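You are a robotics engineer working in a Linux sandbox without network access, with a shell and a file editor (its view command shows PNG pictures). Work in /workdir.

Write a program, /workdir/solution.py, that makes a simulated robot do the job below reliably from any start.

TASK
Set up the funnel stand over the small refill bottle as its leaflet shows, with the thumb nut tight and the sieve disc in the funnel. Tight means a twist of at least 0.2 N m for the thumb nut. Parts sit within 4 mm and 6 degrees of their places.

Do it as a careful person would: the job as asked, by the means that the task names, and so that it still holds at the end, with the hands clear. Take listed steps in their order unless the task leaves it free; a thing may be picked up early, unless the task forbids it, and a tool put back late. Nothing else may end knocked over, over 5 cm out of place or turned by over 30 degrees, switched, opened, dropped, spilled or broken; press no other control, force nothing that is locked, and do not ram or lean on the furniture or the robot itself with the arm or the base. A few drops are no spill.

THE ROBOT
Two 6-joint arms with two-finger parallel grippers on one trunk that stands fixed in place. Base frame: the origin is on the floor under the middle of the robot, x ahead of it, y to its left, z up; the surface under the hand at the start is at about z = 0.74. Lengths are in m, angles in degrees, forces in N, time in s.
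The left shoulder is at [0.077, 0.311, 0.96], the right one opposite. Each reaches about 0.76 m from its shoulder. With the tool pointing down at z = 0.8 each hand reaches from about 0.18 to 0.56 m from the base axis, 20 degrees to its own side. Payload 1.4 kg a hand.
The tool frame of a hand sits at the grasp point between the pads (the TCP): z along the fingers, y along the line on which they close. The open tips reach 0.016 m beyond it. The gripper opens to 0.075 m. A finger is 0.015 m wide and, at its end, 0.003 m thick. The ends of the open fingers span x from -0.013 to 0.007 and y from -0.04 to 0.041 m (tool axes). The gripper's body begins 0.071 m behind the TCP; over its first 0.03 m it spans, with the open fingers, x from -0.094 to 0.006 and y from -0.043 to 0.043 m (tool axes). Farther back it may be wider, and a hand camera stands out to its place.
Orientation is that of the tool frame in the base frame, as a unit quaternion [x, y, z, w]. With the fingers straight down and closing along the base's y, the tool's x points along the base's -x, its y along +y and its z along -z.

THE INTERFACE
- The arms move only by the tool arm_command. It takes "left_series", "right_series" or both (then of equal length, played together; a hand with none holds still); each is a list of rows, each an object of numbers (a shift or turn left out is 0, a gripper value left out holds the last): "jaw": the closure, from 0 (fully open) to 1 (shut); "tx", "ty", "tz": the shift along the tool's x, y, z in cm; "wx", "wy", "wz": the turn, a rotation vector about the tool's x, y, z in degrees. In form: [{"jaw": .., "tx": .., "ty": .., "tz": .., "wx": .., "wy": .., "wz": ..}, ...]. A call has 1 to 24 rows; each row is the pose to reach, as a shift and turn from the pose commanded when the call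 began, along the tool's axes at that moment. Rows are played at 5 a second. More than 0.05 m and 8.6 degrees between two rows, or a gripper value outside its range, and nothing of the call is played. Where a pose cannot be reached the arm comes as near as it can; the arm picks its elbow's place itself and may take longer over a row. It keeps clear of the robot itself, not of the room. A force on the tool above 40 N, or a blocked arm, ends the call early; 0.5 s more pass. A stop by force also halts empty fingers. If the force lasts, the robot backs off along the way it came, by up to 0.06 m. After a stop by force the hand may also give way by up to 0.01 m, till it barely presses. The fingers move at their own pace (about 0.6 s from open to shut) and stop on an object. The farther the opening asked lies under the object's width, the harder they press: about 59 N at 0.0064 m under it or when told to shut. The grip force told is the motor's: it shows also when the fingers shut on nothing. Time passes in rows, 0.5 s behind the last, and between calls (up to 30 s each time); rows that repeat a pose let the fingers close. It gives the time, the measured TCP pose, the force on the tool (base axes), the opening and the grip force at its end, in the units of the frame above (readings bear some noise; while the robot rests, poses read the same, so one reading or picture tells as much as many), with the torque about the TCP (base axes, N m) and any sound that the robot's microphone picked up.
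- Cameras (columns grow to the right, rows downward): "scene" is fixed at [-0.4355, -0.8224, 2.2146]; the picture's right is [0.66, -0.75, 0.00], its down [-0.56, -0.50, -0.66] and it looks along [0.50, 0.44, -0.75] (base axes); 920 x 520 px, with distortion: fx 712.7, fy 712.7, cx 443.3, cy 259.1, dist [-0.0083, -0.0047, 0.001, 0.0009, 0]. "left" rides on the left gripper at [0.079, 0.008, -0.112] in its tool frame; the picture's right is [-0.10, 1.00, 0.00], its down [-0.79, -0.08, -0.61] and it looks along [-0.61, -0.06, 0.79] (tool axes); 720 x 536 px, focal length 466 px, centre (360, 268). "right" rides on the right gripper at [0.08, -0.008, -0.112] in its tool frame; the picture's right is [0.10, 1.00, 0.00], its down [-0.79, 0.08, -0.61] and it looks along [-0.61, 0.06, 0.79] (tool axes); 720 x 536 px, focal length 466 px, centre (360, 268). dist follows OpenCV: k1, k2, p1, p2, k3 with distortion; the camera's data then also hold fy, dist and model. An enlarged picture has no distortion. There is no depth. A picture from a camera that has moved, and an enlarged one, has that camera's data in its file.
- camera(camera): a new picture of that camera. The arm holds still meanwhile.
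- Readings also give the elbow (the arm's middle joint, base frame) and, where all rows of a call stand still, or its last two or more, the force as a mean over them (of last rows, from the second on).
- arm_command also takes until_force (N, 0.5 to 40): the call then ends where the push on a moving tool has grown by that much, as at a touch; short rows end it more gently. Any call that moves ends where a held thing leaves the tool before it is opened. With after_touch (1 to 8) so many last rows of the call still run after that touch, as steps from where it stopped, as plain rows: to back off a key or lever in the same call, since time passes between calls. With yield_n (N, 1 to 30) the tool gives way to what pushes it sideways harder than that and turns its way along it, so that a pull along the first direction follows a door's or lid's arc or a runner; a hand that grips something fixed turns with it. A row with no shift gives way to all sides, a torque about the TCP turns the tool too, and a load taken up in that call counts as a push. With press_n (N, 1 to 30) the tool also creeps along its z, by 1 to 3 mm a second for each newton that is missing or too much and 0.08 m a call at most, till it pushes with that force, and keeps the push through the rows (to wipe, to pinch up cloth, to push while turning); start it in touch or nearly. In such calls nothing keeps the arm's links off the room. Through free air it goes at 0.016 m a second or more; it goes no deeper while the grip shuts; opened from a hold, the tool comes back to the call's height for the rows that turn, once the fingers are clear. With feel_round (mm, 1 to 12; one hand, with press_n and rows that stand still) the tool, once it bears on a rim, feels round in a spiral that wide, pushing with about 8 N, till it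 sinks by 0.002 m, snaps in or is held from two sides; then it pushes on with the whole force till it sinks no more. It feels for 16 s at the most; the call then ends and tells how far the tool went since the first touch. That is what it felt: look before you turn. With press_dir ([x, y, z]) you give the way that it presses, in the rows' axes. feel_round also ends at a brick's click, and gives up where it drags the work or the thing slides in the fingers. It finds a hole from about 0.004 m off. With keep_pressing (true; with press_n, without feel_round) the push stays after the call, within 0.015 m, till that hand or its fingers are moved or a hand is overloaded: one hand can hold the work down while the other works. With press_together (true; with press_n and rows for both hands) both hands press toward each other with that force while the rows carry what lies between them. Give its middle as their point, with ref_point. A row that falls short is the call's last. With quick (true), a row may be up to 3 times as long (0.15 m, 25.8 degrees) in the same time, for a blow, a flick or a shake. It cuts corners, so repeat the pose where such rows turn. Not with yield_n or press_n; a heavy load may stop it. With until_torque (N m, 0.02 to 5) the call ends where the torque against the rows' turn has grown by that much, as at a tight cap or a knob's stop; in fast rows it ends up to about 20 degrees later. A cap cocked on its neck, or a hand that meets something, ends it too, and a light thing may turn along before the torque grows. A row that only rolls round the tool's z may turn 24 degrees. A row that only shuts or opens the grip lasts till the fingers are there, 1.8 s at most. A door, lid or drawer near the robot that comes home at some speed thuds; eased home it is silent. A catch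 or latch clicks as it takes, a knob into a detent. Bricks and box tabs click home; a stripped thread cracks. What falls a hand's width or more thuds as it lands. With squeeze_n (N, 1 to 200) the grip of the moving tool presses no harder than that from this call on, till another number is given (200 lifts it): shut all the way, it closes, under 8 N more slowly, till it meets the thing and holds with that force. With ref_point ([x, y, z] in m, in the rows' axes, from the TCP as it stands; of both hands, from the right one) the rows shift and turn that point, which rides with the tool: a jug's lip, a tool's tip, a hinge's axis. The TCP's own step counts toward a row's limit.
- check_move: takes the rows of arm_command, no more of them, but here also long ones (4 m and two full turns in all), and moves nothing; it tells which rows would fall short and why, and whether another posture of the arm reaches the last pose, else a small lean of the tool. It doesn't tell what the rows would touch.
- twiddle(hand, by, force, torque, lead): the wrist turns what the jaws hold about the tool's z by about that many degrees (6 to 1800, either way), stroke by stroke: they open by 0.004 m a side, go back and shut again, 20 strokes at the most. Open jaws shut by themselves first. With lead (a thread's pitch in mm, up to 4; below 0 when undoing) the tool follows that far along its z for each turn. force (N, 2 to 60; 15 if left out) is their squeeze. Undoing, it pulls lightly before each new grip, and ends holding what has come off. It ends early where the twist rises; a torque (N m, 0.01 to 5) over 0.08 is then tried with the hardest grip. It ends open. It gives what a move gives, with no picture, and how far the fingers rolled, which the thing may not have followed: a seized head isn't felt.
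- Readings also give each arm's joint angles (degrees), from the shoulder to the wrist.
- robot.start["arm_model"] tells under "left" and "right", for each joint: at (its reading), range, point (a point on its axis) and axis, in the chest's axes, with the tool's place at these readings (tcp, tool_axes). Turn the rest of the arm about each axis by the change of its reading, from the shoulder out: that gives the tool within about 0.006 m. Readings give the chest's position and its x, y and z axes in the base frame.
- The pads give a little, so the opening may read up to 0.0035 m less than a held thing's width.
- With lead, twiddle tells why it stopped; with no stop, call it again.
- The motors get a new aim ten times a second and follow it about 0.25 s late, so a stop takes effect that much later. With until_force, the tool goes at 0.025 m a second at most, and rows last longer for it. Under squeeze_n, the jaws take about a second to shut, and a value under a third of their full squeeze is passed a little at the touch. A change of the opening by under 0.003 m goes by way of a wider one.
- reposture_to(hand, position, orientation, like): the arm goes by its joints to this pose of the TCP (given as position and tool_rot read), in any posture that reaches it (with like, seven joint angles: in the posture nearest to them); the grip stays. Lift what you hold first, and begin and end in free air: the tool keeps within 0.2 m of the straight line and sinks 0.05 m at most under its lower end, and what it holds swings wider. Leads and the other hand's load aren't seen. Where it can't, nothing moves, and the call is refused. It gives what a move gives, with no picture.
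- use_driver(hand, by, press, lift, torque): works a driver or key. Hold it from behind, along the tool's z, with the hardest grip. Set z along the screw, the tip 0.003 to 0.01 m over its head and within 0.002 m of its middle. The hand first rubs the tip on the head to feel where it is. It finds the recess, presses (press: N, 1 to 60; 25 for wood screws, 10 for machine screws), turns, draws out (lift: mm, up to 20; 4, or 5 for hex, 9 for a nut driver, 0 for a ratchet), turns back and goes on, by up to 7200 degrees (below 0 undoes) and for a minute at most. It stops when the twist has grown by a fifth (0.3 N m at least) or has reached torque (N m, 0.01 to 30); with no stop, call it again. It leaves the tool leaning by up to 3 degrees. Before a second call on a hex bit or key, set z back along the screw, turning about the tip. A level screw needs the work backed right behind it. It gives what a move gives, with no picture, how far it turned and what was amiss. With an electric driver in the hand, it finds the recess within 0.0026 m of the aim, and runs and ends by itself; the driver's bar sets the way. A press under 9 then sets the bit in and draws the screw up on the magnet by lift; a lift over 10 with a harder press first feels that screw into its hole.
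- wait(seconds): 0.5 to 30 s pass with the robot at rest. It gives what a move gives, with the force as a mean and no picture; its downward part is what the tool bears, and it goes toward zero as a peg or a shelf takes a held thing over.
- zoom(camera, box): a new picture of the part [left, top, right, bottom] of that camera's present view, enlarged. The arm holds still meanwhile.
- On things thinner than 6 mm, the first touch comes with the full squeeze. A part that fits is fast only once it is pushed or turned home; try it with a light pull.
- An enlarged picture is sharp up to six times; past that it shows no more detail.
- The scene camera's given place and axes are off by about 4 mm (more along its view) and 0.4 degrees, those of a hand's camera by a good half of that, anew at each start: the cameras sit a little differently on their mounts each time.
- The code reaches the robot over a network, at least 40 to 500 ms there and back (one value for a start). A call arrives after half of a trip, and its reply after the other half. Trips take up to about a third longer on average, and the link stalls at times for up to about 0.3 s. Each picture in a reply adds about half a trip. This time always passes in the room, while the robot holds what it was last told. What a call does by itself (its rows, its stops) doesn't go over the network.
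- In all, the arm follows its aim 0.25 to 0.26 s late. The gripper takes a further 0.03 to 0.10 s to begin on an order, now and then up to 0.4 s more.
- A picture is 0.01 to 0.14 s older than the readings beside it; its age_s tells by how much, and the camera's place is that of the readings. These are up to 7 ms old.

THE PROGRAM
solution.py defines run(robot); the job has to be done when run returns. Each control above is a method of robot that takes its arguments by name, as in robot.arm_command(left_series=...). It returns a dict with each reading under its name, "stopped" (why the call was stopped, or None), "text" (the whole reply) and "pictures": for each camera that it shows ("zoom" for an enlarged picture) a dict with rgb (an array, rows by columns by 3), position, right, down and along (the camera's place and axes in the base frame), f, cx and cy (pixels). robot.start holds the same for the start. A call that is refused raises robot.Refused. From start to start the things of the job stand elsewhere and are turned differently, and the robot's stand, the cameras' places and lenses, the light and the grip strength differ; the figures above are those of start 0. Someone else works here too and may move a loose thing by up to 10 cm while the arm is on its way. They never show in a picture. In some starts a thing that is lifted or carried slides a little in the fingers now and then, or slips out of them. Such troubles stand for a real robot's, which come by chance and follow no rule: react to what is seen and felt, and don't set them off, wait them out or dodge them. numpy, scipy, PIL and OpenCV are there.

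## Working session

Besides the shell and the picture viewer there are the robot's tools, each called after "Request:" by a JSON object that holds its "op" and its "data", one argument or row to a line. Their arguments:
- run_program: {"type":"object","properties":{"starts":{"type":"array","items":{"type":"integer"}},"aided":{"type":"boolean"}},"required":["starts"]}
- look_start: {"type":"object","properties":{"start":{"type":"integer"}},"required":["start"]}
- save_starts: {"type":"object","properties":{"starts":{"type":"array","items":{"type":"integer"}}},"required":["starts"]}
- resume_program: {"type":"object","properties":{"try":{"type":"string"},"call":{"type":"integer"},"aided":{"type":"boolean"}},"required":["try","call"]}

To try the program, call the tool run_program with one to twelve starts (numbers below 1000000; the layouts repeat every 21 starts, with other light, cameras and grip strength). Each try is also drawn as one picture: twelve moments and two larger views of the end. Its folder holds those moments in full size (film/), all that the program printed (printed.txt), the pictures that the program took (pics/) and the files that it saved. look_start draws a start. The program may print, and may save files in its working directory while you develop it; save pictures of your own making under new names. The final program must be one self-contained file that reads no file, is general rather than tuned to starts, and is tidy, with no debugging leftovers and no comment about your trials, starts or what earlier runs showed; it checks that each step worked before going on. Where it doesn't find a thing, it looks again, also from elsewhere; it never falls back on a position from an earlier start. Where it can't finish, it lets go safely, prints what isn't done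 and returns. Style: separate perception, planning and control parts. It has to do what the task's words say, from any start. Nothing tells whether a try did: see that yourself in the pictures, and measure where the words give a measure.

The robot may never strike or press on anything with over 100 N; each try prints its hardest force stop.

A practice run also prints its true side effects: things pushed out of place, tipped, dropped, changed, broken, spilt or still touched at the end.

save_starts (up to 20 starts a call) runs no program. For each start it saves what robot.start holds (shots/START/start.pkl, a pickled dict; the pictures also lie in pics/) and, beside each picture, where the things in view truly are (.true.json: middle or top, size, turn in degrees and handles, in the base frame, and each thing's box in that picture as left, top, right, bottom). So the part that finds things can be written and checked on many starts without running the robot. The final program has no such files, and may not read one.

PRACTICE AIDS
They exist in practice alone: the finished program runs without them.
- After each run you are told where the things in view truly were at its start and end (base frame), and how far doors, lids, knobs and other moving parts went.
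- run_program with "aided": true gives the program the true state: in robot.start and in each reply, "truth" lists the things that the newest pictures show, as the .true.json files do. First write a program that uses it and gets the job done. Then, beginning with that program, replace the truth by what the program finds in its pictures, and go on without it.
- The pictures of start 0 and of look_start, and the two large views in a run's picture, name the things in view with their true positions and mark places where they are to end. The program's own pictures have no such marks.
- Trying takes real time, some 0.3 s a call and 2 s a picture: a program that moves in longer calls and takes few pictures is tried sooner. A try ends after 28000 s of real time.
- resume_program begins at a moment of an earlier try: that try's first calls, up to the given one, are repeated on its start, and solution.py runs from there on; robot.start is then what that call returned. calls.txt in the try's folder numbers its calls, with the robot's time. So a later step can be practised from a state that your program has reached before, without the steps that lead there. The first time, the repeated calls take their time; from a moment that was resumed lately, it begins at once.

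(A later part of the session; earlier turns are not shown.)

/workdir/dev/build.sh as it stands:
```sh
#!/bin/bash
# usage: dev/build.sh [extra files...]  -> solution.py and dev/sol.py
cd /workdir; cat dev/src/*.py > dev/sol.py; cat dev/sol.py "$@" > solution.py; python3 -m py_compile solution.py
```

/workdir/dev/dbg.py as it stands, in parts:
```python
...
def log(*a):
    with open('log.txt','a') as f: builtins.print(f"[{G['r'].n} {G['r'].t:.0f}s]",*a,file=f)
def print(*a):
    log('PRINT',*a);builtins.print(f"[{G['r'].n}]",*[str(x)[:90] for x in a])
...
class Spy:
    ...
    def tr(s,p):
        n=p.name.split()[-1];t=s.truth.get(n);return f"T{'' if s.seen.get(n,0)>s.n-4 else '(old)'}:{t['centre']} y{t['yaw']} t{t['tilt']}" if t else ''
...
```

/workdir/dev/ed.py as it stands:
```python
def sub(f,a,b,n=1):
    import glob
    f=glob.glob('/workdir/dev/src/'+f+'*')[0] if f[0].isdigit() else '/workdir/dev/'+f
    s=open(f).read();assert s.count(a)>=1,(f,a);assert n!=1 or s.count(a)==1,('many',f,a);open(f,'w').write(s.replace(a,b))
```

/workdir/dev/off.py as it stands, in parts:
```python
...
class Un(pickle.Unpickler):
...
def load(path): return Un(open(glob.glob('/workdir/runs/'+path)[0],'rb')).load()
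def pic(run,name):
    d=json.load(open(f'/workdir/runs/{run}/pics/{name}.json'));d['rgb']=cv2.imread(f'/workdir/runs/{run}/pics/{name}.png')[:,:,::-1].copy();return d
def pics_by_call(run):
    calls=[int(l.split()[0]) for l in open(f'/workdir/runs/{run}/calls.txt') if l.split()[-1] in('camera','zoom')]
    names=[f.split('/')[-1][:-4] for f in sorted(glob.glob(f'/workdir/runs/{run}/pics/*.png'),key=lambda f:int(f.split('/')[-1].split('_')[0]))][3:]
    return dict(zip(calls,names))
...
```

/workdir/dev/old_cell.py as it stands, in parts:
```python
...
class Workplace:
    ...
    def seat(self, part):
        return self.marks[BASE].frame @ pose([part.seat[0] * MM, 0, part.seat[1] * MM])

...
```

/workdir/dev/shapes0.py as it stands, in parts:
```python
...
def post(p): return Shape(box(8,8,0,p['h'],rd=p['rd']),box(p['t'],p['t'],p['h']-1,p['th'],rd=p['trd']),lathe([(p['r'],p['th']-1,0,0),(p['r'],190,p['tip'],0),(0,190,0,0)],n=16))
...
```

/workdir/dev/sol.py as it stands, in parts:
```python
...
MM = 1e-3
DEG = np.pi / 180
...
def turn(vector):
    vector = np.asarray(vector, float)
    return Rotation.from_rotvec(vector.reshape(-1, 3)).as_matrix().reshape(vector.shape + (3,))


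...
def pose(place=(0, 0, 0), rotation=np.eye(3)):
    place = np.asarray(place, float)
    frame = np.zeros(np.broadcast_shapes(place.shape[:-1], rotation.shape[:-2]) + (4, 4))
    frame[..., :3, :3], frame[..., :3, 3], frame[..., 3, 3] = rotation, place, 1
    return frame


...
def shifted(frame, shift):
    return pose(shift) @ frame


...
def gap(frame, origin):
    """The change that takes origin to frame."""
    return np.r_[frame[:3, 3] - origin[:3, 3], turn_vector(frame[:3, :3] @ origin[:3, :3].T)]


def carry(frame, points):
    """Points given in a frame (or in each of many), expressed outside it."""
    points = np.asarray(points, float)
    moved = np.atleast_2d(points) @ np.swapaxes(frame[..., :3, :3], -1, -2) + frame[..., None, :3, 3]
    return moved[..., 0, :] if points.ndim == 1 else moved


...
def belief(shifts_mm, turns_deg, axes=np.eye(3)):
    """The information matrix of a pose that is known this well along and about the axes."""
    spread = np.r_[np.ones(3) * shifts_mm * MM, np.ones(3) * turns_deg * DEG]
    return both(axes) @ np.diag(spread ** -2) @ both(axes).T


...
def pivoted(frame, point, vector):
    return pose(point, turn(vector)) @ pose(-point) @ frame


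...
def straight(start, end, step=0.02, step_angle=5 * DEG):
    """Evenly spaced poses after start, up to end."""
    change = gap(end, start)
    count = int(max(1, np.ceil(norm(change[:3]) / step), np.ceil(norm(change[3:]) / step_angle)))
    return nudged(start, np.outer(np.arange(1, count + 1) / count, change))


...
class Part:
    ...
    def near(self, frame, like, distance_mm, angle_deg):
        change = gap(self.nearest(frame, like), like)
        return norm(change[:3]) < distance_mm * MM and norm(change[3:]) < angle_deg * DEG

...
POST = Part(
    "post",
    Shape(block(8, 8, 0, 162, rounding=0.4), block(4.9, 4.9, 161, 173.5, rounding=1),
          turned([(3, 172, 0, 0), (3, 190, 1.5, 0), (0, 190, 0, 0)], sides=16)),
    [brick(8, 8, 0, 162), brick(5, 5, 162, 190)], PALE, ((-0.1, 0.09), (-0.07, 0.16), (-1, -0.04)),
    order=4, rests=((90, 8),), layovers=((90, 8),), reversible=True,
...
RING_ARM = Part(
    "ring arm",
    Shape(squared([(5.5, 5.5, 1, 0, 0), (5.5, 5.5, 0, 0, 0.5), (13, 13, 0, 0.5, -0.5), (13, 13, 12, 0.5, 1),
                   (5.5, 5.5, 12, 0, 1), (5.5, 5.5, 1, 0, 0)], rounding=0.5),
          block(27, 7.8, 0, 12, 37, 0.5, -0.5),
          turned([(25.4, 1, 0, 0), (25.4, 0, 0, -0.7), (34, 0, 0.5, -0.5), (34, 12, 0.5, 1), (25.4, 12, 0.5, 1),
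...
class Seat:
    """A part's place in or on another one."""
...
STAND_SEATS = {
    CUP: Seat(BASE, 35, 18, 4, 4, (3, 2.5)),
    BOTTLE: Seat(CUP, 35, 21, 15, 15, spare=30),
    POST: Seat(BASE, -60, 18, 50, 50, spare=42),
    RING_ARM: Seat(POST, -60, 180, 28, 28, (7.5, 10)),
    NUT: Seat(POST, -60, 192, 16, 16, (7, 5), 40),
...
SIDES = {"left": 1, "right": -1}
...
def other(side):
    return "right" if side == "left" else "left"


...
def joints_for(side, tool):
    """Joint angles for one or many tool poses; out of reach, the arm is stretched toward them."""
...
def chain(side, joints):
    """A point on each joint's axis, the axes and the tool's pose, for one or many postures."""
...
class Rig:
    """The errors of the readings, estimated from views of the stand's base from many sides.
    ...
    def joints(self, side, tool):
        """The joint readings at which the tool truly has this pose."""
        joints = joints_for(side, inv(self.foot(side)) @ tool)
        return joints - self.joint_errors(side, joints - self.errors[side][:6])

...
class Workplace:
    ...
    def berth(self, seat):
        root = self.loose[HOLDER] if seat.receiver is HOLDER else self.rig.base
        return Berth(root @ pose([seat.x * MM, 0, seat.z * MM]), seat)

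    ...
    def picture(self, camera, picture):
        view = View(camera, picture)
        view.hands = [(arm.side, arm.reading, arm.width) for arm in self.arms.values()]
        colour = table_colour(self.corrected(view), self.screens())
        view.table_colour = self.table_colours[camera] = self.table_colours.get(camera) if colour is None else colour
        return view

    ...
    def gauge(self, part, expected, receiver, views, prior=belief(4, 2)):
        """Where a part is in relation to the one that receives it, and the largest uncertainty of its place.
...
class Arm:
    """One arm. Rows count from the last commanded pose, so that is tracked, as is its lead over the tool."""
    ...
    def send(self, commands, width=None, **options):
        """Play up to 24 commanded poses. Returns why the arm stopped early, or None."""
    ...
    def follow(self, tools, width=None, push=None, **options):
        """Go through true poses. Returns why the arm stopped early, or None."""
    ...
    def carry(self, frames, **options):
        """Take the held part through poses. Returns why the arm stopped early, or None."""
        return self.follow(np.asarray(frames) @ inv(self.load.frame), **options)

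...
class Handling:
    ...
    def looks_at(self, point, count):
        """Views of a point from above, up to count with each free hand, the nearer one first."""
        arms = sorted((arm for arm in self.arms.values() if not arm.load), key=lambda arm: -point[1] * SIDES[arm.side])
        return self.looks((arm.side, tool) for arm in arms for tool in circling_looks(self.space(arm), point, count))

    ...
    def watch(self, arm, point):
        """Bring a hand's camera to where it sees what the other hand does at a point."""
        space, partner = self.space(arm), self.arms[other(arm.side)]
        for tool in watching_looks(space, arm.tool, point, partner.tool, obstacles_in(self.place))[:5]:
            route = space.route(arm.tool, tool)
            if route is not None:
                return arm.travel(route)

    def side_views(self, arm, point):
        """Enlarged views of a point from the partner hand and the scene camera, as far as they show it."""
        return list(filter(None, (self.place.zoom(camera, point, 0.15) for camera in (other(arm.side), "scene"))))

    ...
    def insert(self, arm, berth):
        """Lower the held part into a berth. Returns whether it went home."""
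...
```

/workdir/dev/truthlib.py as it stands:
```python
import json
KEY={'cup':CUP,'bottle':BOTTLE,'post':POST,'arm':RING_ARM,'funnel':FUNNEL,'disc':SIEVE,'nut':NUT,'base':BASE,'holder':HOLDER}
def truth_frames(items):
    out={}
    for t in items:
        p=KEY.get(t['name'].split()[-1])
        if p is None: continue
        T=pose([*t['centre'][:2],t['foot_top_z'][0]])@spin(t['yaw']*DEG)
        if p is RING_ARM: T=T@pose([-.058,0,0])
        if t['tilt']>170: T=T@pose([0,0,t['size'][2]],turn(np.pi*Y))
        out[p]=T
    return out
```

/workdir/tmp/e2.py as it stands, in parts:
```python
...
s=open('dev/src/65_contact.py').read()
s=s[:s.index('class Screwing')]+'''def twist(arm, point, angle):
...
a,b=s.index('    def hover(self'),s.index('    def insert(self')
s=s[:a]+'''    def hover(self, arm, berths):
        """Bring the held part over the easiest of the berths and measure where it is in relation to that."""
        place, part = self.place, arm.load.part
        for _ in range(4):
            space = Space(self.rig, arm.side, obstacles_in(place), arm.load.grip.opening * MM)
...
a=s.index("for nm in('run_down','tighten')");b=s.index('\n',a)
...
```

```bash
cd /workdir; python3 - <<'E'
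import sys;sys.path.insert(0,'dev')
from off import *
J=pickle.load(open('runs/039_start147/joints.pkl','rb'))
c=[x for x in J if x[0]==452][0][4]
open('tmp/exp.py','w').write('''
C=np.array(%s)
np.set_printoptions(precision=1,suppress=True,linewidth=200)
def run(robot):
    rig=Rig(robot.start);a=Arm(robot,rig,"right")
    def show(t): print(t,joints_for("right",a.command)/DEG,(joints_for("right",a.reading)-joints_for("right",a.command))/DEG)
    j0,j1=joints_for("right",a.reading),joints_for("right",shifted(C[1],0.05*Z))
    a.follow(chain("right",np.linspace(j0,j1,20))[2],0.04)
    for k in range(2):
        a.send(list(straight(a.command,C[1],0.01)));show("there")
        print(a.send(list(C[2:])));show("retreat")
        a.send([a.command]*3);show("later")
'''%np.round(c,6).tolist())
for T in c: print(joints_for('right',T)/DEG)
E
dev/build.sh tmp/exp.py
```

```text
[ 17.9  44.3  53.1  66.1  35.7 -68. ]
[ 17.8  44.5  52.1  66.8  35.8 -69. ]
[ 16.7  44.9  48.8  70.7  36.1 -70.2]
[ 15.6  45.5  45.2  74.6  36.3 -71.5]
[ 14.4  46.4  40.8  79.   36.5 -72.9]
[ 13.3  48.   35.2  83.9  36.6 -74.3]
```

Request:
{"op": "run_program", "data": {
  "starts": [147],
  "aided": true
}}

```text
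start 147: the program ran to its end; ended at 14 s after 7 calls; force stops 0; side effects: none; picture: runs/040_start147/film.png
truly, at the start (base frame, m): drip cup middle [0.567, -0.464, 0.749], turned -38.0 degrees; small refill bottle middle [0.524, -0.285, 0.802], turned 33.0 degrees; square post middle [0.573, 0.097, 0.849], turned -66.0 degrees; ring arm middle [0.319, 0.047, 0.746], turned -179.0 degrees; small orange funnel middle [0.433, 0.21, 0.779], turned -97.0 degrees; sieve disc middle [0.292, -0.236, 0.755], turned -166.0 degrees; thumb nut middle [0.37, 0.231, 0.747], turned -61.0 degrees; funnel stand base middle [0.52, -0.1, 0.774], turned -90.0 degrees; funnel holder middle [0.553, 0.142, 0.78], turned -66.0 degrees
truly, at the end (base frame, m): drip cup middle [0.567, -0.464, 0.749], turned -38.0 degrees; small refill bottle middle [0.524, -0.285, 0.802], turned 33.0 degrees; square post middle [0.573, 0.097, 0.849], turned -66.0 degrees; ring arm middle [0.319, 0.047, 0.746], turned -179.0 degrees; small orange funnel middle [0.433, 0.21, 0.779], turned -97.0 degrees; sieve disc middle [0.292, -0.236, 0.755], turned -166.0 degrees; thumb nut middle [0.37, 0.231, 0.747], turned -61.0 degrees; funnel stand base middle [0.52, -0.1, 0.774], turned -90.0 degrees; funnel stand leaflet middle [0.772, -0.026, 0.873], turned -92.0 degrees; funnel holder middle [0.553, 0.142, 0.78], turned -66.0 degrees
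there [ 17.8  44.5  52.1  66.8  35.8 -69. ] [ 0.1  0.8 -1.4  0.6 -0.2  0.4]
None
retreat [ 13.3  48.   35.2  83.9  36.6 -74.3] [ 0.1 -0.7  1.2 -6.9 -0.3  0.3]
later [ 13.3  48.   35.2  83.9  36.6 -74.3] [ 0.1 -0.3  1.  -6.3 -0.3  0.2]
there [ 17.8  44.5  52.1  66.8  35.8 -69. ] [ 0.   0.9 -0.8  0.6 -0.   0.2]
None
retreat [ 13.3  48.   35.2  83.9  36.6 -74.3] [ 0.3 -1.1  2.3 -6.4 -0.   0.3]
later [ 13.3  48.   35.2  83.9  36.6 -74.3] [ 0.3 -1.   2.  -6.4 -0.   0.4]
```

```bash
cd /workdir; python3 - <<'E'
import sys;sys.path.insert(0,'dev')
from off import *
for f in sorted(glob.glob('runs/03[89]*/joints.pkl')):
    d=f.split('/')[1];last=max(glob.glob(f'runs/{d}/job*.pkl'),key=lambda s:int(s.split('job')[1][:-4]));h,_=load(last[5:]);o=d
    for sd in SIDES:
        R=np.array([np.r_[joints_for(side,c[-1])[3:],joints_for(side,reading)[3]]/DEG for n,side,ld,r,c,reading in pickle.load(open(f,'rb')) if side==sd and not r])
        i=R[:,0].argmax();o+=f' | {sd[0]} err {h.rig.errors[sd][3]/DEG:5.1f} cmd {R[i,0]:.1f} read {R[i,3]:.1f} at {R[i,1]:4.0f} {R[i,2]:5.0f}'
    print(o)
E
cat > tmp/exp.py <<'E'

np.set_printoptions(precision=1,suppress=True,linewidth=200)
def run(robot):
    rig=Rig(robot.start);a=Arm(robot,rig,"right")
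    print([j["range"] for j in robot.start["arm_model"]["right"]["joints"]] if "joints" in robot.start["arm_model"]["right"] else "")
    def go(j):
        j0=joints_for("right",a.command);j=np.array(j)*DEG
        r=a.follow(chain("right",np.linspace(j0,j,2+int(abs(j-j0).max()/5/DEG)))[2][1:],0.04)
        print(j/DEG,(joints_for("right",a.reading)-joints_for("right",a.command))/DEG,a.torque.round(2).tolist(),r or '')
    for aside,roll in((0,0),(36,0),(36,-74),(0,-74),(-36,74),(20,-74),(46,-74)):
        for p in(74,86):
            go([0,15,70,p,aside,roll])
    go([13,44,50,74,36,-74]);go([13,44,50,86,36,-74]);go([13,44,36,86,36,-74]);go([13,44,36,86,0,0])
E
dev/build.sh tmp/exp.py
```

```text
038_start124 | l err  -2.1 cmd 81.6 read 82.1 at  -27    -1 | r err   0.4 cmd 80.6 read 80.5 at  -47   -55
038_start125 | l err   0.1 cmd 78.5 read 78.2 at   -2    28 | r err   0.8 cmd 78.6 read 78.9 at   24   -49
038_start126 | l err   2.0 cmd 74.4 read 74.1 at   31    54 | r err   4.6 cmd 79.3 read 77.6 at   36   -71
038_start127 | l err  -0.1 cmd 82.7 read 81.5 at   19   -49 | r err  -2.4 cmd 79.7 read 79.3 at  -23    28
038_start128 | l err   0.2 cmd 77.4 read 77.3 at  -34   -47 | r err   0.9 cmd 78.0 read 77.6 at   44   -74
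038_start129 | l err   1.9 cmd 72.8 read 72.2 at    0     0 | r err  -0.5 cmd 78.4 read 78.0 at  -45   -61
038_start130 | l err   4.4 cmd 73.5 read 74.1 at    1   -15 | r err   0.3 cmd 82.6 read 81.9 at   27   -10
038_start131 | l err  -0.2 cmd 78.8 read 78.5 at  -19    72 | r err   2.5 cmd 75.7 read 75.2 at   46   -77
038_start132 | l err   3.5 cmd 78.0 read 77.9 at   -1    29 | r err   5.4 cmd 75.2 read 74.8 at  -19    68
038_start133 | l err   2.9 cmd 77.2 read 77.2 at   -1    25 | r err  -0.6 cmd 79.7 read 79.8 at  -45   -56
038_start134 | l err   1.9 cmd 72.7 read 72.3 at   -0    -0 | r err   2.3 cmd 78.8 read 78.4 at  -45   -52
038_start141 | l err  -2.2 cmd 73.1 read 72.3 at    0     0 | r err   1.3 cmd 83.8 read 83.5 at   47   -66
039_start142 | l err   2.2 cmd 82.7 read 82.4 at   31    65 | r err  -0.1 cmd 77.1 read 77.3 at  -19    69
039_start143 | l err   0.2 cmd 78.5 read 78.1 at   -1    28 | r err   3.2 cmd 79.6 read 77.9 at   29   -66
039_start144 | l err   1.6 cmd 78.6 read 78.2 at   -1    28 | r err   0.6 cmd 81.8 read 81.4 at  -48   -55
039_start145 | l err  -1.7 cmd 81.1 read 80.4 at  -28     1 | r err   0.3 cmd 79.7 read 79.7 at  -47   -56
039_start146 | l err   0.3 cmd 78.3 read 76.9 at  -26     1 | r err   1.5 cmd 79.4 read 79.7 at  -46   -55
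039_start147 | l err   1.9 cmd 73.2 read 72.7 at   -1     0 | r err   4.4 cmd 83.9 read 77.5 at   37   -74
039_start148 | l err  -0.3 cmd 83.9 read 83.1 at   21   -56 | r err  -2.6 cmd 76.8 read 76.4 at  -19    68
039_start149 | l err   0.6 cmd 74.3 read 74.3 at   31    55 | r err   1.6 cmd 81.4 read 79.3 at   44   -76
039_start150 | l err   2.0 cmd 72.4 read 72.1 at   -0     0 | r err  -0.0 cmd 80.3 read 80.1 at   -2   -20
039_start151 | l err   4.4 cmd 73.9 read 73.4 at   45    80 | r err   1.1 cmd 82.7 read 82.6 at   26   -10
039_start153 | l err   3.1 cmd 77.7 read 77.2 at   28  -111 | r err   5.4 cmd 76.0 read 75.6 at  -19    68
039_start154 | l err   2.4 cmd 74.9 read 74.6 at   23   -54 | r err  -1.4 cmd 84.7 read 84.5 at   24   -50
```

Request:
{"op": "run_program", "data": {
  "starts": [147],
  "aided": true
}}

```text
start 147: the program ran to its end; ended at 45 s after 20 calls; force stops 0; side effects: none; picture: runs/041_start147/film.png
truly, at the start (base frame, m): drip cup middle [0.567, -0.464, 0.749], turned -38.0 degrees; small refill bottle middle [0.524, -0.285, 0.802], turned 33.0 degrees; square post middle [0.573, 0.097, 0.849], turned -66.0 degrees; ring arm middle [0.319, 0.047, 0.746], turned -179.0 degrees; small orange funnel middle [0.433, 0.21, 0.779], turned -97.0 degrees; sieve disc middle [0.292, -0.236, 0.755], turned -166.0 degrees; thumb nut middle [0.37, 0.231, 0.747], turned -61.0 degrees; funnel stand base middle [0.52, -0.1, 0.774], turned -90.0 degrees; funnel holder middle [0.553, 0.142, 0.78], turned -66.0 degrees
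truly, at the end (base frame, m): drip cup middle [0.567, -0.464, 0.749], turned -38.0 degrees; small refill bottle middle [0.524, -0.285, 0.802], turned 33.0 degrees; square post middle [0.573, 0.097, 0.849], turned -66.0 degrees; ring arm middle [0.319, 0.047, 0.746], turned -179.0 degrees; small orange funnel middle [0.433, 0.21, 0.779], turned -97.0 degrees; sieve disc middle [0.292, -0.236, 0.755], turned -166.0 degrees; thumb nut middle [0.37, 0.231, 0.747], turned -61.0 degrees; funnel stand base middle [0.52, -0.1, 0.774], turned -90.0 degrees; funnel stand leaflet middle [0.772, -0.026, 0.873], turned -92.0 degrees; funnel holder middle [0.553, 0.142, 0.78], turned -66.0 degrees

[ 0. 15. 70. 74.  0.  0.] [-0.7  0.5 -0.7  0.2  0.2 -0.5] [-0.08, 0.12, 0.03] 
[ 0. 15. 70. 86.  0.  0.] [-0.2  0.5 -0.4 -1.5 -0.1 -0.2] [-0.05, -0.24, 0.02] 
[ 0. 15. 70. 74. 36.  0.] [-0.   0.3 -0.2  0.2 -0.1 -0.2] [-0.09, 0.11, 0.04] 
[ 0. 15. 70. 86. 36.  0.] [-0.   0.6  0.  -1.   0.1 -0.2] [0.07, -0.24, 0.05] 
[  0.  15.  70.  74.  36. -74.] [ 0.1  0.4 -0.8  0.8  0.1  0.1] [0.02, 0.15, -0.04] 
[  0.  15.  70.  86.  36. -74.] [-0.2  0.6 -0.8 -1.2  0.   0. ] [-0.08, -0.19, -0.05] 
[  0.  15.  70.  74.   0. -74.] [-0.1 -0.  -0.3  0.3  0.1  0.2] [0.03, -0.07, 0.01] 
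[  0.  15.  70.  86.   0. -74.] [ 0.2  0.4 -0.1 -1.7 -0.1  0.1] [0.09, -0.11, 0.09] 
[  0.  15.  70.  74. -36.  74.] [-0.2 -0.1  0.3  0.1  0.2 -0.2] [-0.12, 0.22, 0.04] 
[  0.  15.  70.  86. -36.  74.] [-0.4  0.4 -0.1 -1.8 -0.1 -0.2] [-0.02, -0.35, -0.03] 
[  0.  15.  70.  74.  20. -74.] [-0.1  0.3 -0.3  0.5 -0.1 -0.1] [-0.05, -0.08, -0.09] 
[  0.  15.  70.  86.  20. -74.] [ 0.  -0.4  1.2 -1.5 -0.1  0.3] [0.02, -0.02, -0.01] 
[  0.  15.  70.  74.  46. -74.] [-0.1  0.2 -0.6  0.6 -0.3 -0.1] [-0.12, 0.11, -0.03] 
[  0.  15.  70.  86.  46. -74.] [-0.1  0.4 -0.1 -1.4 -0.   0.1] [0.01, -0.05, 0.04] 
[ 13.  44.  50.  74.  36. -74.] [-0.1  0.   0.3  0.1  0.1  0.1] [0.07, 0.12, 0.04] 
[ 13.  44.  50.  86.  36. -74.] [-0.1  0.8 -1.6 -5.6  0.1 -0.3] [0.22, -0.77, 0.01] 
[ 13.  44.  36.  86.  36. -74.] [-0.1 -0.2  0.1 -7.8  0.   0.1] [0.23, -0.97, 0.0] 
[13. 44. 36. 86.  0.  0.] [ 0.2 -0.1  0.7 -7.2  0.1 -0. ] [0.22, -0.84, 0.11]
```

```bash
cd /workdir; python3 - <<'E'
import sys;sys.path.insert(0,'dev')
from off import *
rows=[]
for f in sorted(glob.glob('runs/03[6-9]*/joints.pkl')):
    d=f.split('/')[1];last=max(glob.glob(f'runs/{d}/job*.pkl'),key=lambda s:int(s.split('job')[1][:-4]))
    try: h,_=load(last[5:])
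    except Exception as e: continue
    for n,side,ld,r,c,reading in pickle.load(open(f,'rb')):
        a,b=joints_for(side,c[-1])/DEG,joints_for(side,reading)/DEG
        if not r and a[3]>77.5: rows.append((d[9:],n,side[0],round(h.rig.errors[side][3]/DEG,1),b,round(b[3]-a[3],1)))
print('short')
for r in rows:
    if r[-1]<-1.2: print(*r)
print('extended and fine')
for r in sorted((r for r in rows if r[-1]>=-1.2 and r[4][1]>35),key=lambda r:-r[4][3]-r[3])[:16]: print(*r)
E
```

```text
short
104 367 l 0.4 [-43.5  41.3  43.6  78.   25.6 -57.5] -1.9
115 381 l 1.8 [-31.3  33.5  53.1  81.3  18.9 -61.4] -1.5
119 455 l -2.5 [-33.2  36.8  47.7  79.4  14.6 -45.2] -1.7
126 453 r 4.6 [ 15.1  46.2  41.3  77.6  36.  -70.8] -1.7
143 526 r 3.2 [ 24.2  40.1  46.6  77.9  29.2 -65.4] -1.7
146 549 l 0.3 [-18.1   9.1  74.   76.9 -25.6   1. ] -1.4
147 452 r 4.4 [ 13.3  47.6  36.3  77.5  36.7 -73.4] -6.3
149 417 r 1.6 [ 11.4  47.9  43.2  79.3  43.7 -75. ] -2.0
extended and fine
121 257 l 2.8 [ -5.   45.6  42.9  83.1 -47.9  85. ] 1.5
141 528 r 1.3 [ 14.2  52.9  30.4  83.5  46.4 -65.9] -0.3
107 433 r 0.9 [  9.9  48.3  40.   83.3  44.  -76.5] -0.7
106 441 l -0.1 [-35.6  40.8  41.8  83.6  20.4 -53.4] -1.0
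103 169 r 0.5 [32.  42.2 51.7 82.8  3.1 -5.7] -0.2
154 419 r -1.4 [ 29.9  48.1  30.   84.5  23.  -48.9] -0.2
148 438 l -0.3 [-35.9  39.1  43.6  83.1  20.6 -55.2] -0.8
113 435 r 2.4 [ 23.7  41.6  43.8  80.4  29.7 -62.7] -0.7
126 214 r 4.6 [ 13.6  43.5  42.9  77.8  36.1 -69.6] 0.2
121 301 l 2.8 [-13.8  45.   44.4  79.2 -22.3  66.4] 0.2
121 302 l 2.8 [-13.9  44.9  44.4  79.1 -22.3  66.2] 0.0
121 303 l 2.8 [-13.8  44.9  44.5  79.  -22.3  66.2] -0.1
127 389 l -0.1 [-36.1  38.3  45.2  81.5  18.8 -48.5] -1.2
101 526 r 0.0 [ 42.8  37.2  58.7  81.4 -19.8 -97.8] 0.3
101 527 r 0.0 [ 42.8  37.   58.9  81.2 -19.8 -97.8] 0.1
106 46 l -0.1 [-50.3  44.2  46.6  81.3  19.4 112.1] 0.1
```

```bash
cd /workdir; cat dev/ed.py; python3 - <<'E'
import sys;sys.path.insert(0,'dev')
from ed import sub
sub('20',"""    spare: float = 20       # the gap that is kept over the receiver; a long part may slide down in the fingers
""","""    spare: float = 20       # the gap that is kept over the receiver; a long part may slide down in the fingers
    sag: float = 0          # how many degrees it droops there until it is clamped
""")
sub('20',"RING_ARM: Seat(POST, -60, 180, 28, 28, (7.5, 10)),","RING_ARM: Seat(POST, -60, 180, 28, 28, (7.5, 7), sag=4.5),")
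sub('20',"""        return max(self.seat.entry + self.seat.spare, 30) * MM
""","""        return max(self.seat.entry + self.seat.spare, 30) * MM

    @property
    def settled(self):
        \"\"\"The pose that the part takes when it is let go.\"\"\"
        return pivoted(self.frame, carry(self.frame, 0.012 * X), self.seat.sag * DEG * self.frame[:3, 1])
""")
sub('70','''        """Count a part as mounted if the cameras show it in its place on the stand."""
        point = berth.frame[:3, 3] + 0.01 * Z
        if berth.seat.stroke:
            self.watch(self.arms[other(arm.side)], point)
        views = [view, *self.side_views(arm, point)]
        frame, doubt = self.place.gauge(part, berth.frame, berth.seat.receiver, views, belief(3, 3))
        del self.place.loose[part]
''','''        """Count a part as mounted if the cameras show it in its place on the stand, if need be from above."""
        point = berth.frame[:3, 3] + 0.01 * Z
        if berth.seat.stroke:
            self.watch(self.arms[other(arm.side)], point)
        views = self.side_views(arm, point)
        for view in itertools.chain([view], self.looks_at(point, 1)):
            views.insert(0, view)
            frame, doubt = self.place.gauge(part, berth.settled, berth.seat.receiver, views, belief(3, 3))
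            if np.isfinite(doubt):
                break
        del self.place.loose[part]
''')
sub('70',"if not tight or not part.near(frame, berth.frame, *berth.seat.limits):","if not tight or not part.near(frame, berth.settled, *berth.seat.limits):")
E
dev/build.sh dev/dbg.py; cat tmp/v4.py
```

```text
def sub(f,a,b,n=1):
    import glob
    f=glob.glob('/workdir/dev/src/'+f+'*')[0] if f[0].isdigit() else '/workdir/dev/'+f
    s=open(f).read();assert s.count(a)>=1,(f,a);assert n!=1 or s.count(a)==1,('many',f,a);open(f,'w').write(s.replace(a,b))
import sys;sys.path.insert(0,'/workdir/dev')
from off import *
def views_at(run,h,calls):
    out=[];m=pics_by_call(run)
    for c in calls:
        name=m[c];cam=name.split('_')[1];v=View(cam,pic(run,name))
        v.hands=[(cam,v.told@inv(h.rig.mounts[cam]),0.0)] if cam in SIDES else []
        h.place.corrected(v);col=table_colour(v,h.place.screens());v.table_colour=col if col is not None else h.place.table_colours[cam];out.append(v)
    return out
if __name__=='__main__':
  for run,job in(('033_start9','job69'),('033_start1','job79')):
    h,_=load(f'{run}/{job}.pkl');m=pics_by_call(run);calls=[c for c in m if c>int(job[3:])][:7];vs=views_at(run,h,calls);print(calls,[v.camera for v in vs])
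    others=h.place.others(CUP);ims=[]
    for n in range(2,7):
      for fallen in(0,1):
        t=time.time();f=locate(CUP,vs[:n],others,[b.frame for b in h.place.berths(CUP)],fallen=fallen)
        print(n,fallen,None if f is None else ((carry(f,CUP.shape.middle)*1e3).round(),round(angle_between(f[:3,2],Z)/DEG)),round(time.time()-t,1))
```

```bash
cd /workdir; python3 - <<'E'
import sys;sys.path.insert(0,'dev')
from ed import sub
sub('20',"return pivoted(self.frame, carry(self.frame, 0.012 * X), self.seat.sag * DEG * self.frame[:3, 1])","return self.frame @ pose(rotation=turn(self.seat.sag * DEG * Y))")
sub('20',"(7.5, 7), sag=4.5)","(8.5, 7), sag=4.5)")
E
dev/build.sh dev/dbg.py; python3 - <<'E'
import sys;sys.path.insert(0,'dev')
from off import *
run='039_start142';m=pics_by_call(run)
for n in (251,295,332,373,410,451,494):
    h,_=load(f'{run}/job{n}.pkl');pl=h.place
    vs=[pl.picture(cam,pic(run,m[c])) for c,cam in zip((n-2,n-1,n),('left','right','scene'))]
    b=pl.berth(STAND_SEATS[RING_ARM]);pl.loose[RING_ARM]=b.frame
    fr,d=pl.gauge(RING_ARM,b.settled,POST,vs,belief(3,3));print(n,gap(fr,b.settled)*U,round(d*1e3,1))
E
```

```text
251 [ 0.3  1.1  2.4  0.4 -0.5  0.2] 2.5
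295 [ 0.8  1.5  4.8  1.  -1.5  0.2] 2.6
332 [ 0.5  0.8  0.2  0.6 -0.7  0.3] 2.5
373 [ 0.5  0.7  0.3  0.6 -0.7  0.3] 2.5
410 [ 0.1  0.6  0.3  0.5 -0.5  0.2] 2.5
451 [ 1.2  2.2  8.   1.5 -0.5  0.3] 2.7
494 [ 0.5  0.6  0.2  0.6 -0.8  0.3] 2.5
```

```bash
cd /workdir; head -c 600 layouts.json; echo; ls runs/039_start148 | grep -v '^d[0-9]' | tr '\n' ' '; python3 - <<'E'
import glob,re,json,pickle,sys
sys.path.insert(0,'dev')
from off import *
out=[]
for f in sorted(glob.glob('runs/03[6-9]*/log.txt')):
    d=f.split('/')[1];L=open(f).read()
    base=re.findall(r'gauge (?:drip cup|bottle).*?T:(\[.*?\])',L)
    with open(f'runs/{d}/views.pkl','rb') as g: 
        try: tr=Un(g).load()[2]
        except Exception as e: print(d,e);continue
    b=tr['base'];B=pose([*b['centre'][:2],0],turn(b['yaw']*DEG*Z));o=[]
    for nm in('funnel','sieve disc'):
        t=re.findall(rf'gauge {nm}.*?T:(\[.*?\])',L)
        o.append((carry(inv(B),eval(t[-1]))[:2]-[.035,0])*1e3 if t else np.array([np.nan]*2))
    r=re.findall(r' ring \[(.*?)\] T:(\[.*?\]) y(\S+)',L)
    if r:
        e=np.array(r[-1][0].split(),float);print(d[9:],'n',len(r),'skew seen %.1f'%e[5],'true %.0f'%((float(r[-1][2])-b['yaw']+180)%360-180),'funnel',o[0].round(1),'sieve',o[1].round(1),'%.1f'%norm(o[1]))
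E
```

```text
{"0": {"cup": {"name": "drip cup", "centre": [0.567, -0.464, 0.749], "size": [0.058, 0.058, 0.018], "yaw": -38.0, "tilt": 0, "foot_top_z": [0.74, 0.758]}, "bottle": {"name": "small refill bottle", "centre": [0.524, -0.285, 0.802], "size": [0.05, 0.05, 0.125], "yaw": 33.0, "tilt": 0, "foot_top_z": [0.74, 0.865]}, "post": {"name": "square post", "centre": [0.573, 0.097, 0.849], "size": [0.016, 0.016, 0.19], "yaw": -66.0, "tilt": 0, "foot_top_z": [0.754, 0.944]}, "arm": {"name": "ring arm", "centre": [0.319, 0.047, 0.746], "size": [0.142, 0.068, 0.012], "yaw": -179.0, "tilt": 0, "foot_top_z": [0.
calls.txt film film.png job0.pkl job108.pkl job145.pkl job176.pkl job210.pkl job391.pkl job418.pkl job443.pkl job448.pkl job47.pkl job485.pkl job490.pkl job519.pkl job77.pkl joints.pkl log.txt pics printed.txt raw.txt solution.py views.pkl 100 n 2 skew seen -0.9 true -1 funnel [1. 0.] sieve [1. 2.] 2.2Traceback (most recent call last):
  File "<stdin>", line 8, in <module>
FileNotFoundError: [Errno 2] No such file or directory: 'runs/036_start101/views.pkl'
```

```bash
cd /workdir; python3 - <<'E'
import glob,re,json,pickle,sys
sys.path.insert(0,'dev')
from off import *
LAY=json.load(open('layouts.json'));S=[];F=[]
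for f in sorted(glob.glob('runs/03[6-9]*/log.txt')):
    d=f.split('/')[1];L=open(f).read();lay=LAY[str(int(d[9:])%21)]
    if 'base' in lay: b=lay['base']
    else:
        t=re.findall(r'gauge post.*?T:(\[.*?\])',L);b={'centre':{3:[.57,-.2],6:[.57,-.05]}.get(int(d[9:])%21),'yaw':-90}
        if b['centre'] is None: print(d,'?');continue
    B=pose([*b['centre'][:2],0],turn(b['yaw']*DEG*Z));o=[]
    for nm in('funnel','sieve disc'):
        t=re.findall(rf'gauge {nm}.*?T:(\[.*?\])',L)
        o.append((carry(inv(B),eval(t[-1]))[:2]-[.035,0])*1e3 if t else np.array([np.nan]*2))
    r=re.findall(r' ring \[(.*?)\] T:(\[.*?\]) y(\S+)',L)
    if r:
        e=np.array(r[-1][0].split(),float);print(d[9:],'n',len(r),'seen %4.1f y%4.1f'%(e[5],e[0]),'true %2.0f'%((float(r[-1][2])-b['yaw']+180)%360-180),'funnel',o[0].round(1),'sieve',o[1].round(1),'%.1f'%norm(o[1]));S.append([e[5],*o[0],*o[1]])
S=np.array(S);S=S[abs(S).max(1)<8];print(S.mean(0).round(2).tolist(),S.std(0).round(2).tolist(),np.polyfit(S[:,0],S[:,2],1).tolist(),np.polyfit(S[:,0],S[:,4],1).tolist())
E
```

```text
100 n 2 seen -0.9 y 0.1 true -1 funnel [1. 0.] sieve [1. 2.] 2.2
102 n 2 seen -0.4 y 0.6 true  0 funnel [0. 1.] sieve [-1.  1.] 1.4
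103 n 1 seen -1.1 y 0.4 true -1 funnel [ 0. -1.] sieve [-1.  0.] 1.0
104 n 2 seen  1.3 y 0.6 true  1 funnel [0. 2.] sieve [0. 1.] 1.0
105 n 1 seen -0.9 y 0.7 true -1 funnel [0. 1.] sieve [0. 1.] 1.0
106 n 2 seen -0.3 y 0.2 true  0 funnel [2. 0.] sieve [0. 1.] 1.0
107 n 2 seen -0.7 y 0.6 true -1 funnel [-1. -1.] sieve [ 0. -2.] 2.0
108 n 2 seen -0.0 y 0.5 true -1 funnel [-0. -1.] sieve [-1.  0.] 1.0
109 n 1 seen -0.5 y 0.8 true -1 funnel [-0.4  0.7] sieve [0.4 0. ] 0.4
110 n 1 seen -1.2 y 0.6 true -2 funnel [ 1. -1.] sieve [0. 0.] 0.0
111 n 1 seen -0.6 y 0.5 true -1 funnel [ 1. -1.] sieve [0. 0.] 0.0
101 n 2 seen -1.2 y 0.6 true -2 funnel [-0. -2.] sieve [ 0. -1.] 1.0
112 n 1 seen -1.1 y 1.4 true -2 funnel [1. 1.] sieve [ 1. -1.] 1.4
113 n 2 seen -0.4 y 0.7 true -1 funnel [0. 1.] sieve [0. 1.] 1.0
114 n 2 seen -0.9 y 0.6 true -1 funnel [0. 1.] sieve [-1.  2.] 2.2
115 n 2 seen -1.1 y-0.0 true -1 funnel [0. 2.] sieve [0. 2.] 2.0
116 n 2 seen -0.2 y 0.4 true  0 funnel [ 0. -0.] sieve [ 0. -1.] 1.0
117 n 2 seen -0.1 y 0.8 true -1 funnel [0. 0.] sieve [0. 1.] 1.0
118 n 1 seen -0.8 y 0.6 true -1 funnel [-1.1  0. ] sieve [-1.8  0.7] 1.9
119 n 2 seen -0.8 y 0.2 true -1 funnel [ 1. -1.] sieve [2. 1.] 2.2
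121 n 2 seen -0.8 y 0.5 true  0 funnel [0. 1.] sieve [0. 3.] 3.0
123 n 2 seen  0.3 y 0.6 true  0 funnel [1. 1.] sieve [2. 0.] 2.0
124 n 2 seen -0.2 y 0.6 true  0 funnel [-1.  2.] sieve [-1.  2.] 2.2
125 n 2 seen -1.2 y 0.5 true -1 funnel [0. 0.] sieve [-1.  0.] 1.0
126 n 2 seen -0.2 y 0.6 true -1 funnel [0. 0.] sieve [0. 1.] 1.0
127 n 2 seen -1.0 y-0.0 true -1 funnel [1. 1.] sieve [1. 2.] 2.2
128 n 1 seen -0.7 y 0.7 true -1 funnel [ 0. -1.] sieve [-1.  1.] 1.4
129 n 2 seen -0.4 y 0.5 true -1 funnel [-0.  1.] sieve [-1.  3.] 3.2
130 n 2 seen -0.3 y 0.3 true  0 funnel [1.1 2.1] sieve [-0.4  0.7] 0.8
131 n 1 seen -1.1 y 0.7 true -2 funnel [ 0. -1.] sieve [ 1. -3.] 3.2
132 n 3 seen -1.5 y 0.7 true -2 funnel [1. 0.] sieve [-1.  2.] 2.2
133 n 2 seen -0.3 y 0.4 true  0 funnel [2. 1.] sieve [0. 3.] 3.0
134 n 1 seen -1.1 y 0.2 true -1 funnel [1. 0.] sieve [1. 0.] 1.0
141 n 2 seen -0.4 y 0.8 true -1 funnel [ 1. -1.] sieve [ 2. -2.] 2.8
142 n 3 seen -1.3 y 0.1 true -1 funnel [1. 2.] sieve [1. 3.] 3.2
143 n 2 seen -0.0 y 0.4 true  0 funnel [1. 2.] sieve [0. 2.] 2.0
144 n 2 seen -1.0 y 0.1 true -1 funnel [-1.  0.] sieve [-1.  0.] 1.0
145 n 2 seen -0.3 y 0.3 true  0 funnel [ 0. -1.] sieve [0. 1.] 1.0
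146 n 2 seen -0.5 y 0.7 true -1 funnel [0. 1.] sieve [-1.  1.] 1.4
147 n 2 seen  0.2 y 0.5 true  0 funnel [0. 1.] sieve [0. 2.] 2.0
148 n 2 seen  0.2 y 0.2 true  0 funnel [0. 1.] sieve [0. 3.] 3.0
149 n 2 seen -0.3 y 0.7 true -1 funnel [0. 1.] sieve [0. 0.] 0.0
150 n 2 seen -0.7 y 0.5 true -1 funnel [ 1. -1.] sieve [-0. -2.] 2.0
151 n 1 seen -1.2 y 0.7 true -1 funnel [-0.4 -0.7] sieve [-0.4 -0.7] 0.8
153 n 1 seen -0.7 y 1.0 true -1 funnel [-1. -1.] sieve [ 2. -1.] 2.2
154 n 2 seen -0.9 y 0.5 true -1 funnel [ 2. -2.] sieve [-1. -1.] 1.4
[-0.59, 0.31, 0.22, -0.0, 0.62] [0.52, 0.77, 1.12, 0.9, 1.46] [0.7507399744680916, 0.6655765575334461] [0.4923646159626373, 0.9162752347166615]
```

```bash
cd /workdir; python3 - <<'E'
import glob,re
import numpy as np
A=[]
for f in sorted(glob.glob('runs/03[6-9]*/log.txt')):
    d=f.split('/')[1];L=open(f).read()
    r=re.findall(r' ring \[(.*?)\] T:\[.*?\] y(\S+) t\d+ T(?:\(old\))?:\[.*?\] y(\S+)',L)
    tw=re.findall(r' twist (\S+)',L)
    if d[:3]=='039' or len(r)>2: print(d[9:],[(float(a.split()[5]),(float(b)+22)%45-22,(float(c)+22)%45-22) for a,b,c in r],tw)
    if r: A.append(float(r[0][0].split()[5]))
print(sorted(A))
E
```

```text
132 [(-2.2, -2.0, -1.0), (1.7, 1.0, -1.0), (-1.5, -2.0, -1.0)] ['4.4', '-3.9', '3.7']
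142 [(-2.8, -2.0, -1.0), (-1.4, -1.0, -1.0), (-1.3, -1.0, -1.0)] ['5.0', '3.6', '3.5']
143 [(-2.4, -3.0, -1.0), (-0.0, 0.0, -1.0)] ['4.6']
144 [(-1.7, -2.0, -1.0), (-1.0, -1.0, -1.0)] ['3.9']
145 [(-2.6, -3.0, -1.0), (-0.3, 0.0, -1.0)] ['4.8']
146 [(-1.7, -2.0, -1.0), (-0.5, -1.0, -1.0)] ['3.9']
147 [(-3.7, -4.0, -1.0), (0.2, 0.0, -1.0)] ['5.9']
148 [(-2.3, -3.0, -1.0), (0.2, 0.0, -1.0)] ['4.5']
149 [(-2.9, -3.0, -1.0), (-0.3, -1.0, -1.0)] ['5.1']
150 [(-1.8, -2.0, -1.0), (-0.7, -1.0, -1.0)] ['4.0']
151 [(-1.2, -1.0, -1.0)] []
153 [(-0.7, -1.0, -1.0)] []
154 [(-1.9, -2.0, -1.0), (-0.9, -1.0, -1.0)] ['4.1']
[-3.7, -3.1, -2.9, -2.9, -2.9, -2.8, -2.8, -2.8, -2.6, -2.6, -2.6, -2.6, -2.5, -2.4, -2.4, -2.3, -2.3, -2.2, -2.1, -2.0, -1.9, -1.9, -1.9, -1.9, -1.9, -1.8, -1.8, -1.7, -1.7, -1.6, -1.6, -1.5, -1.4, -1.3, -1.2, -1.2, -1.1, -1.1, -1.1, -1.1, -0.9, -0.8, -0.7, -0.7, -0.6, -0.5]
```

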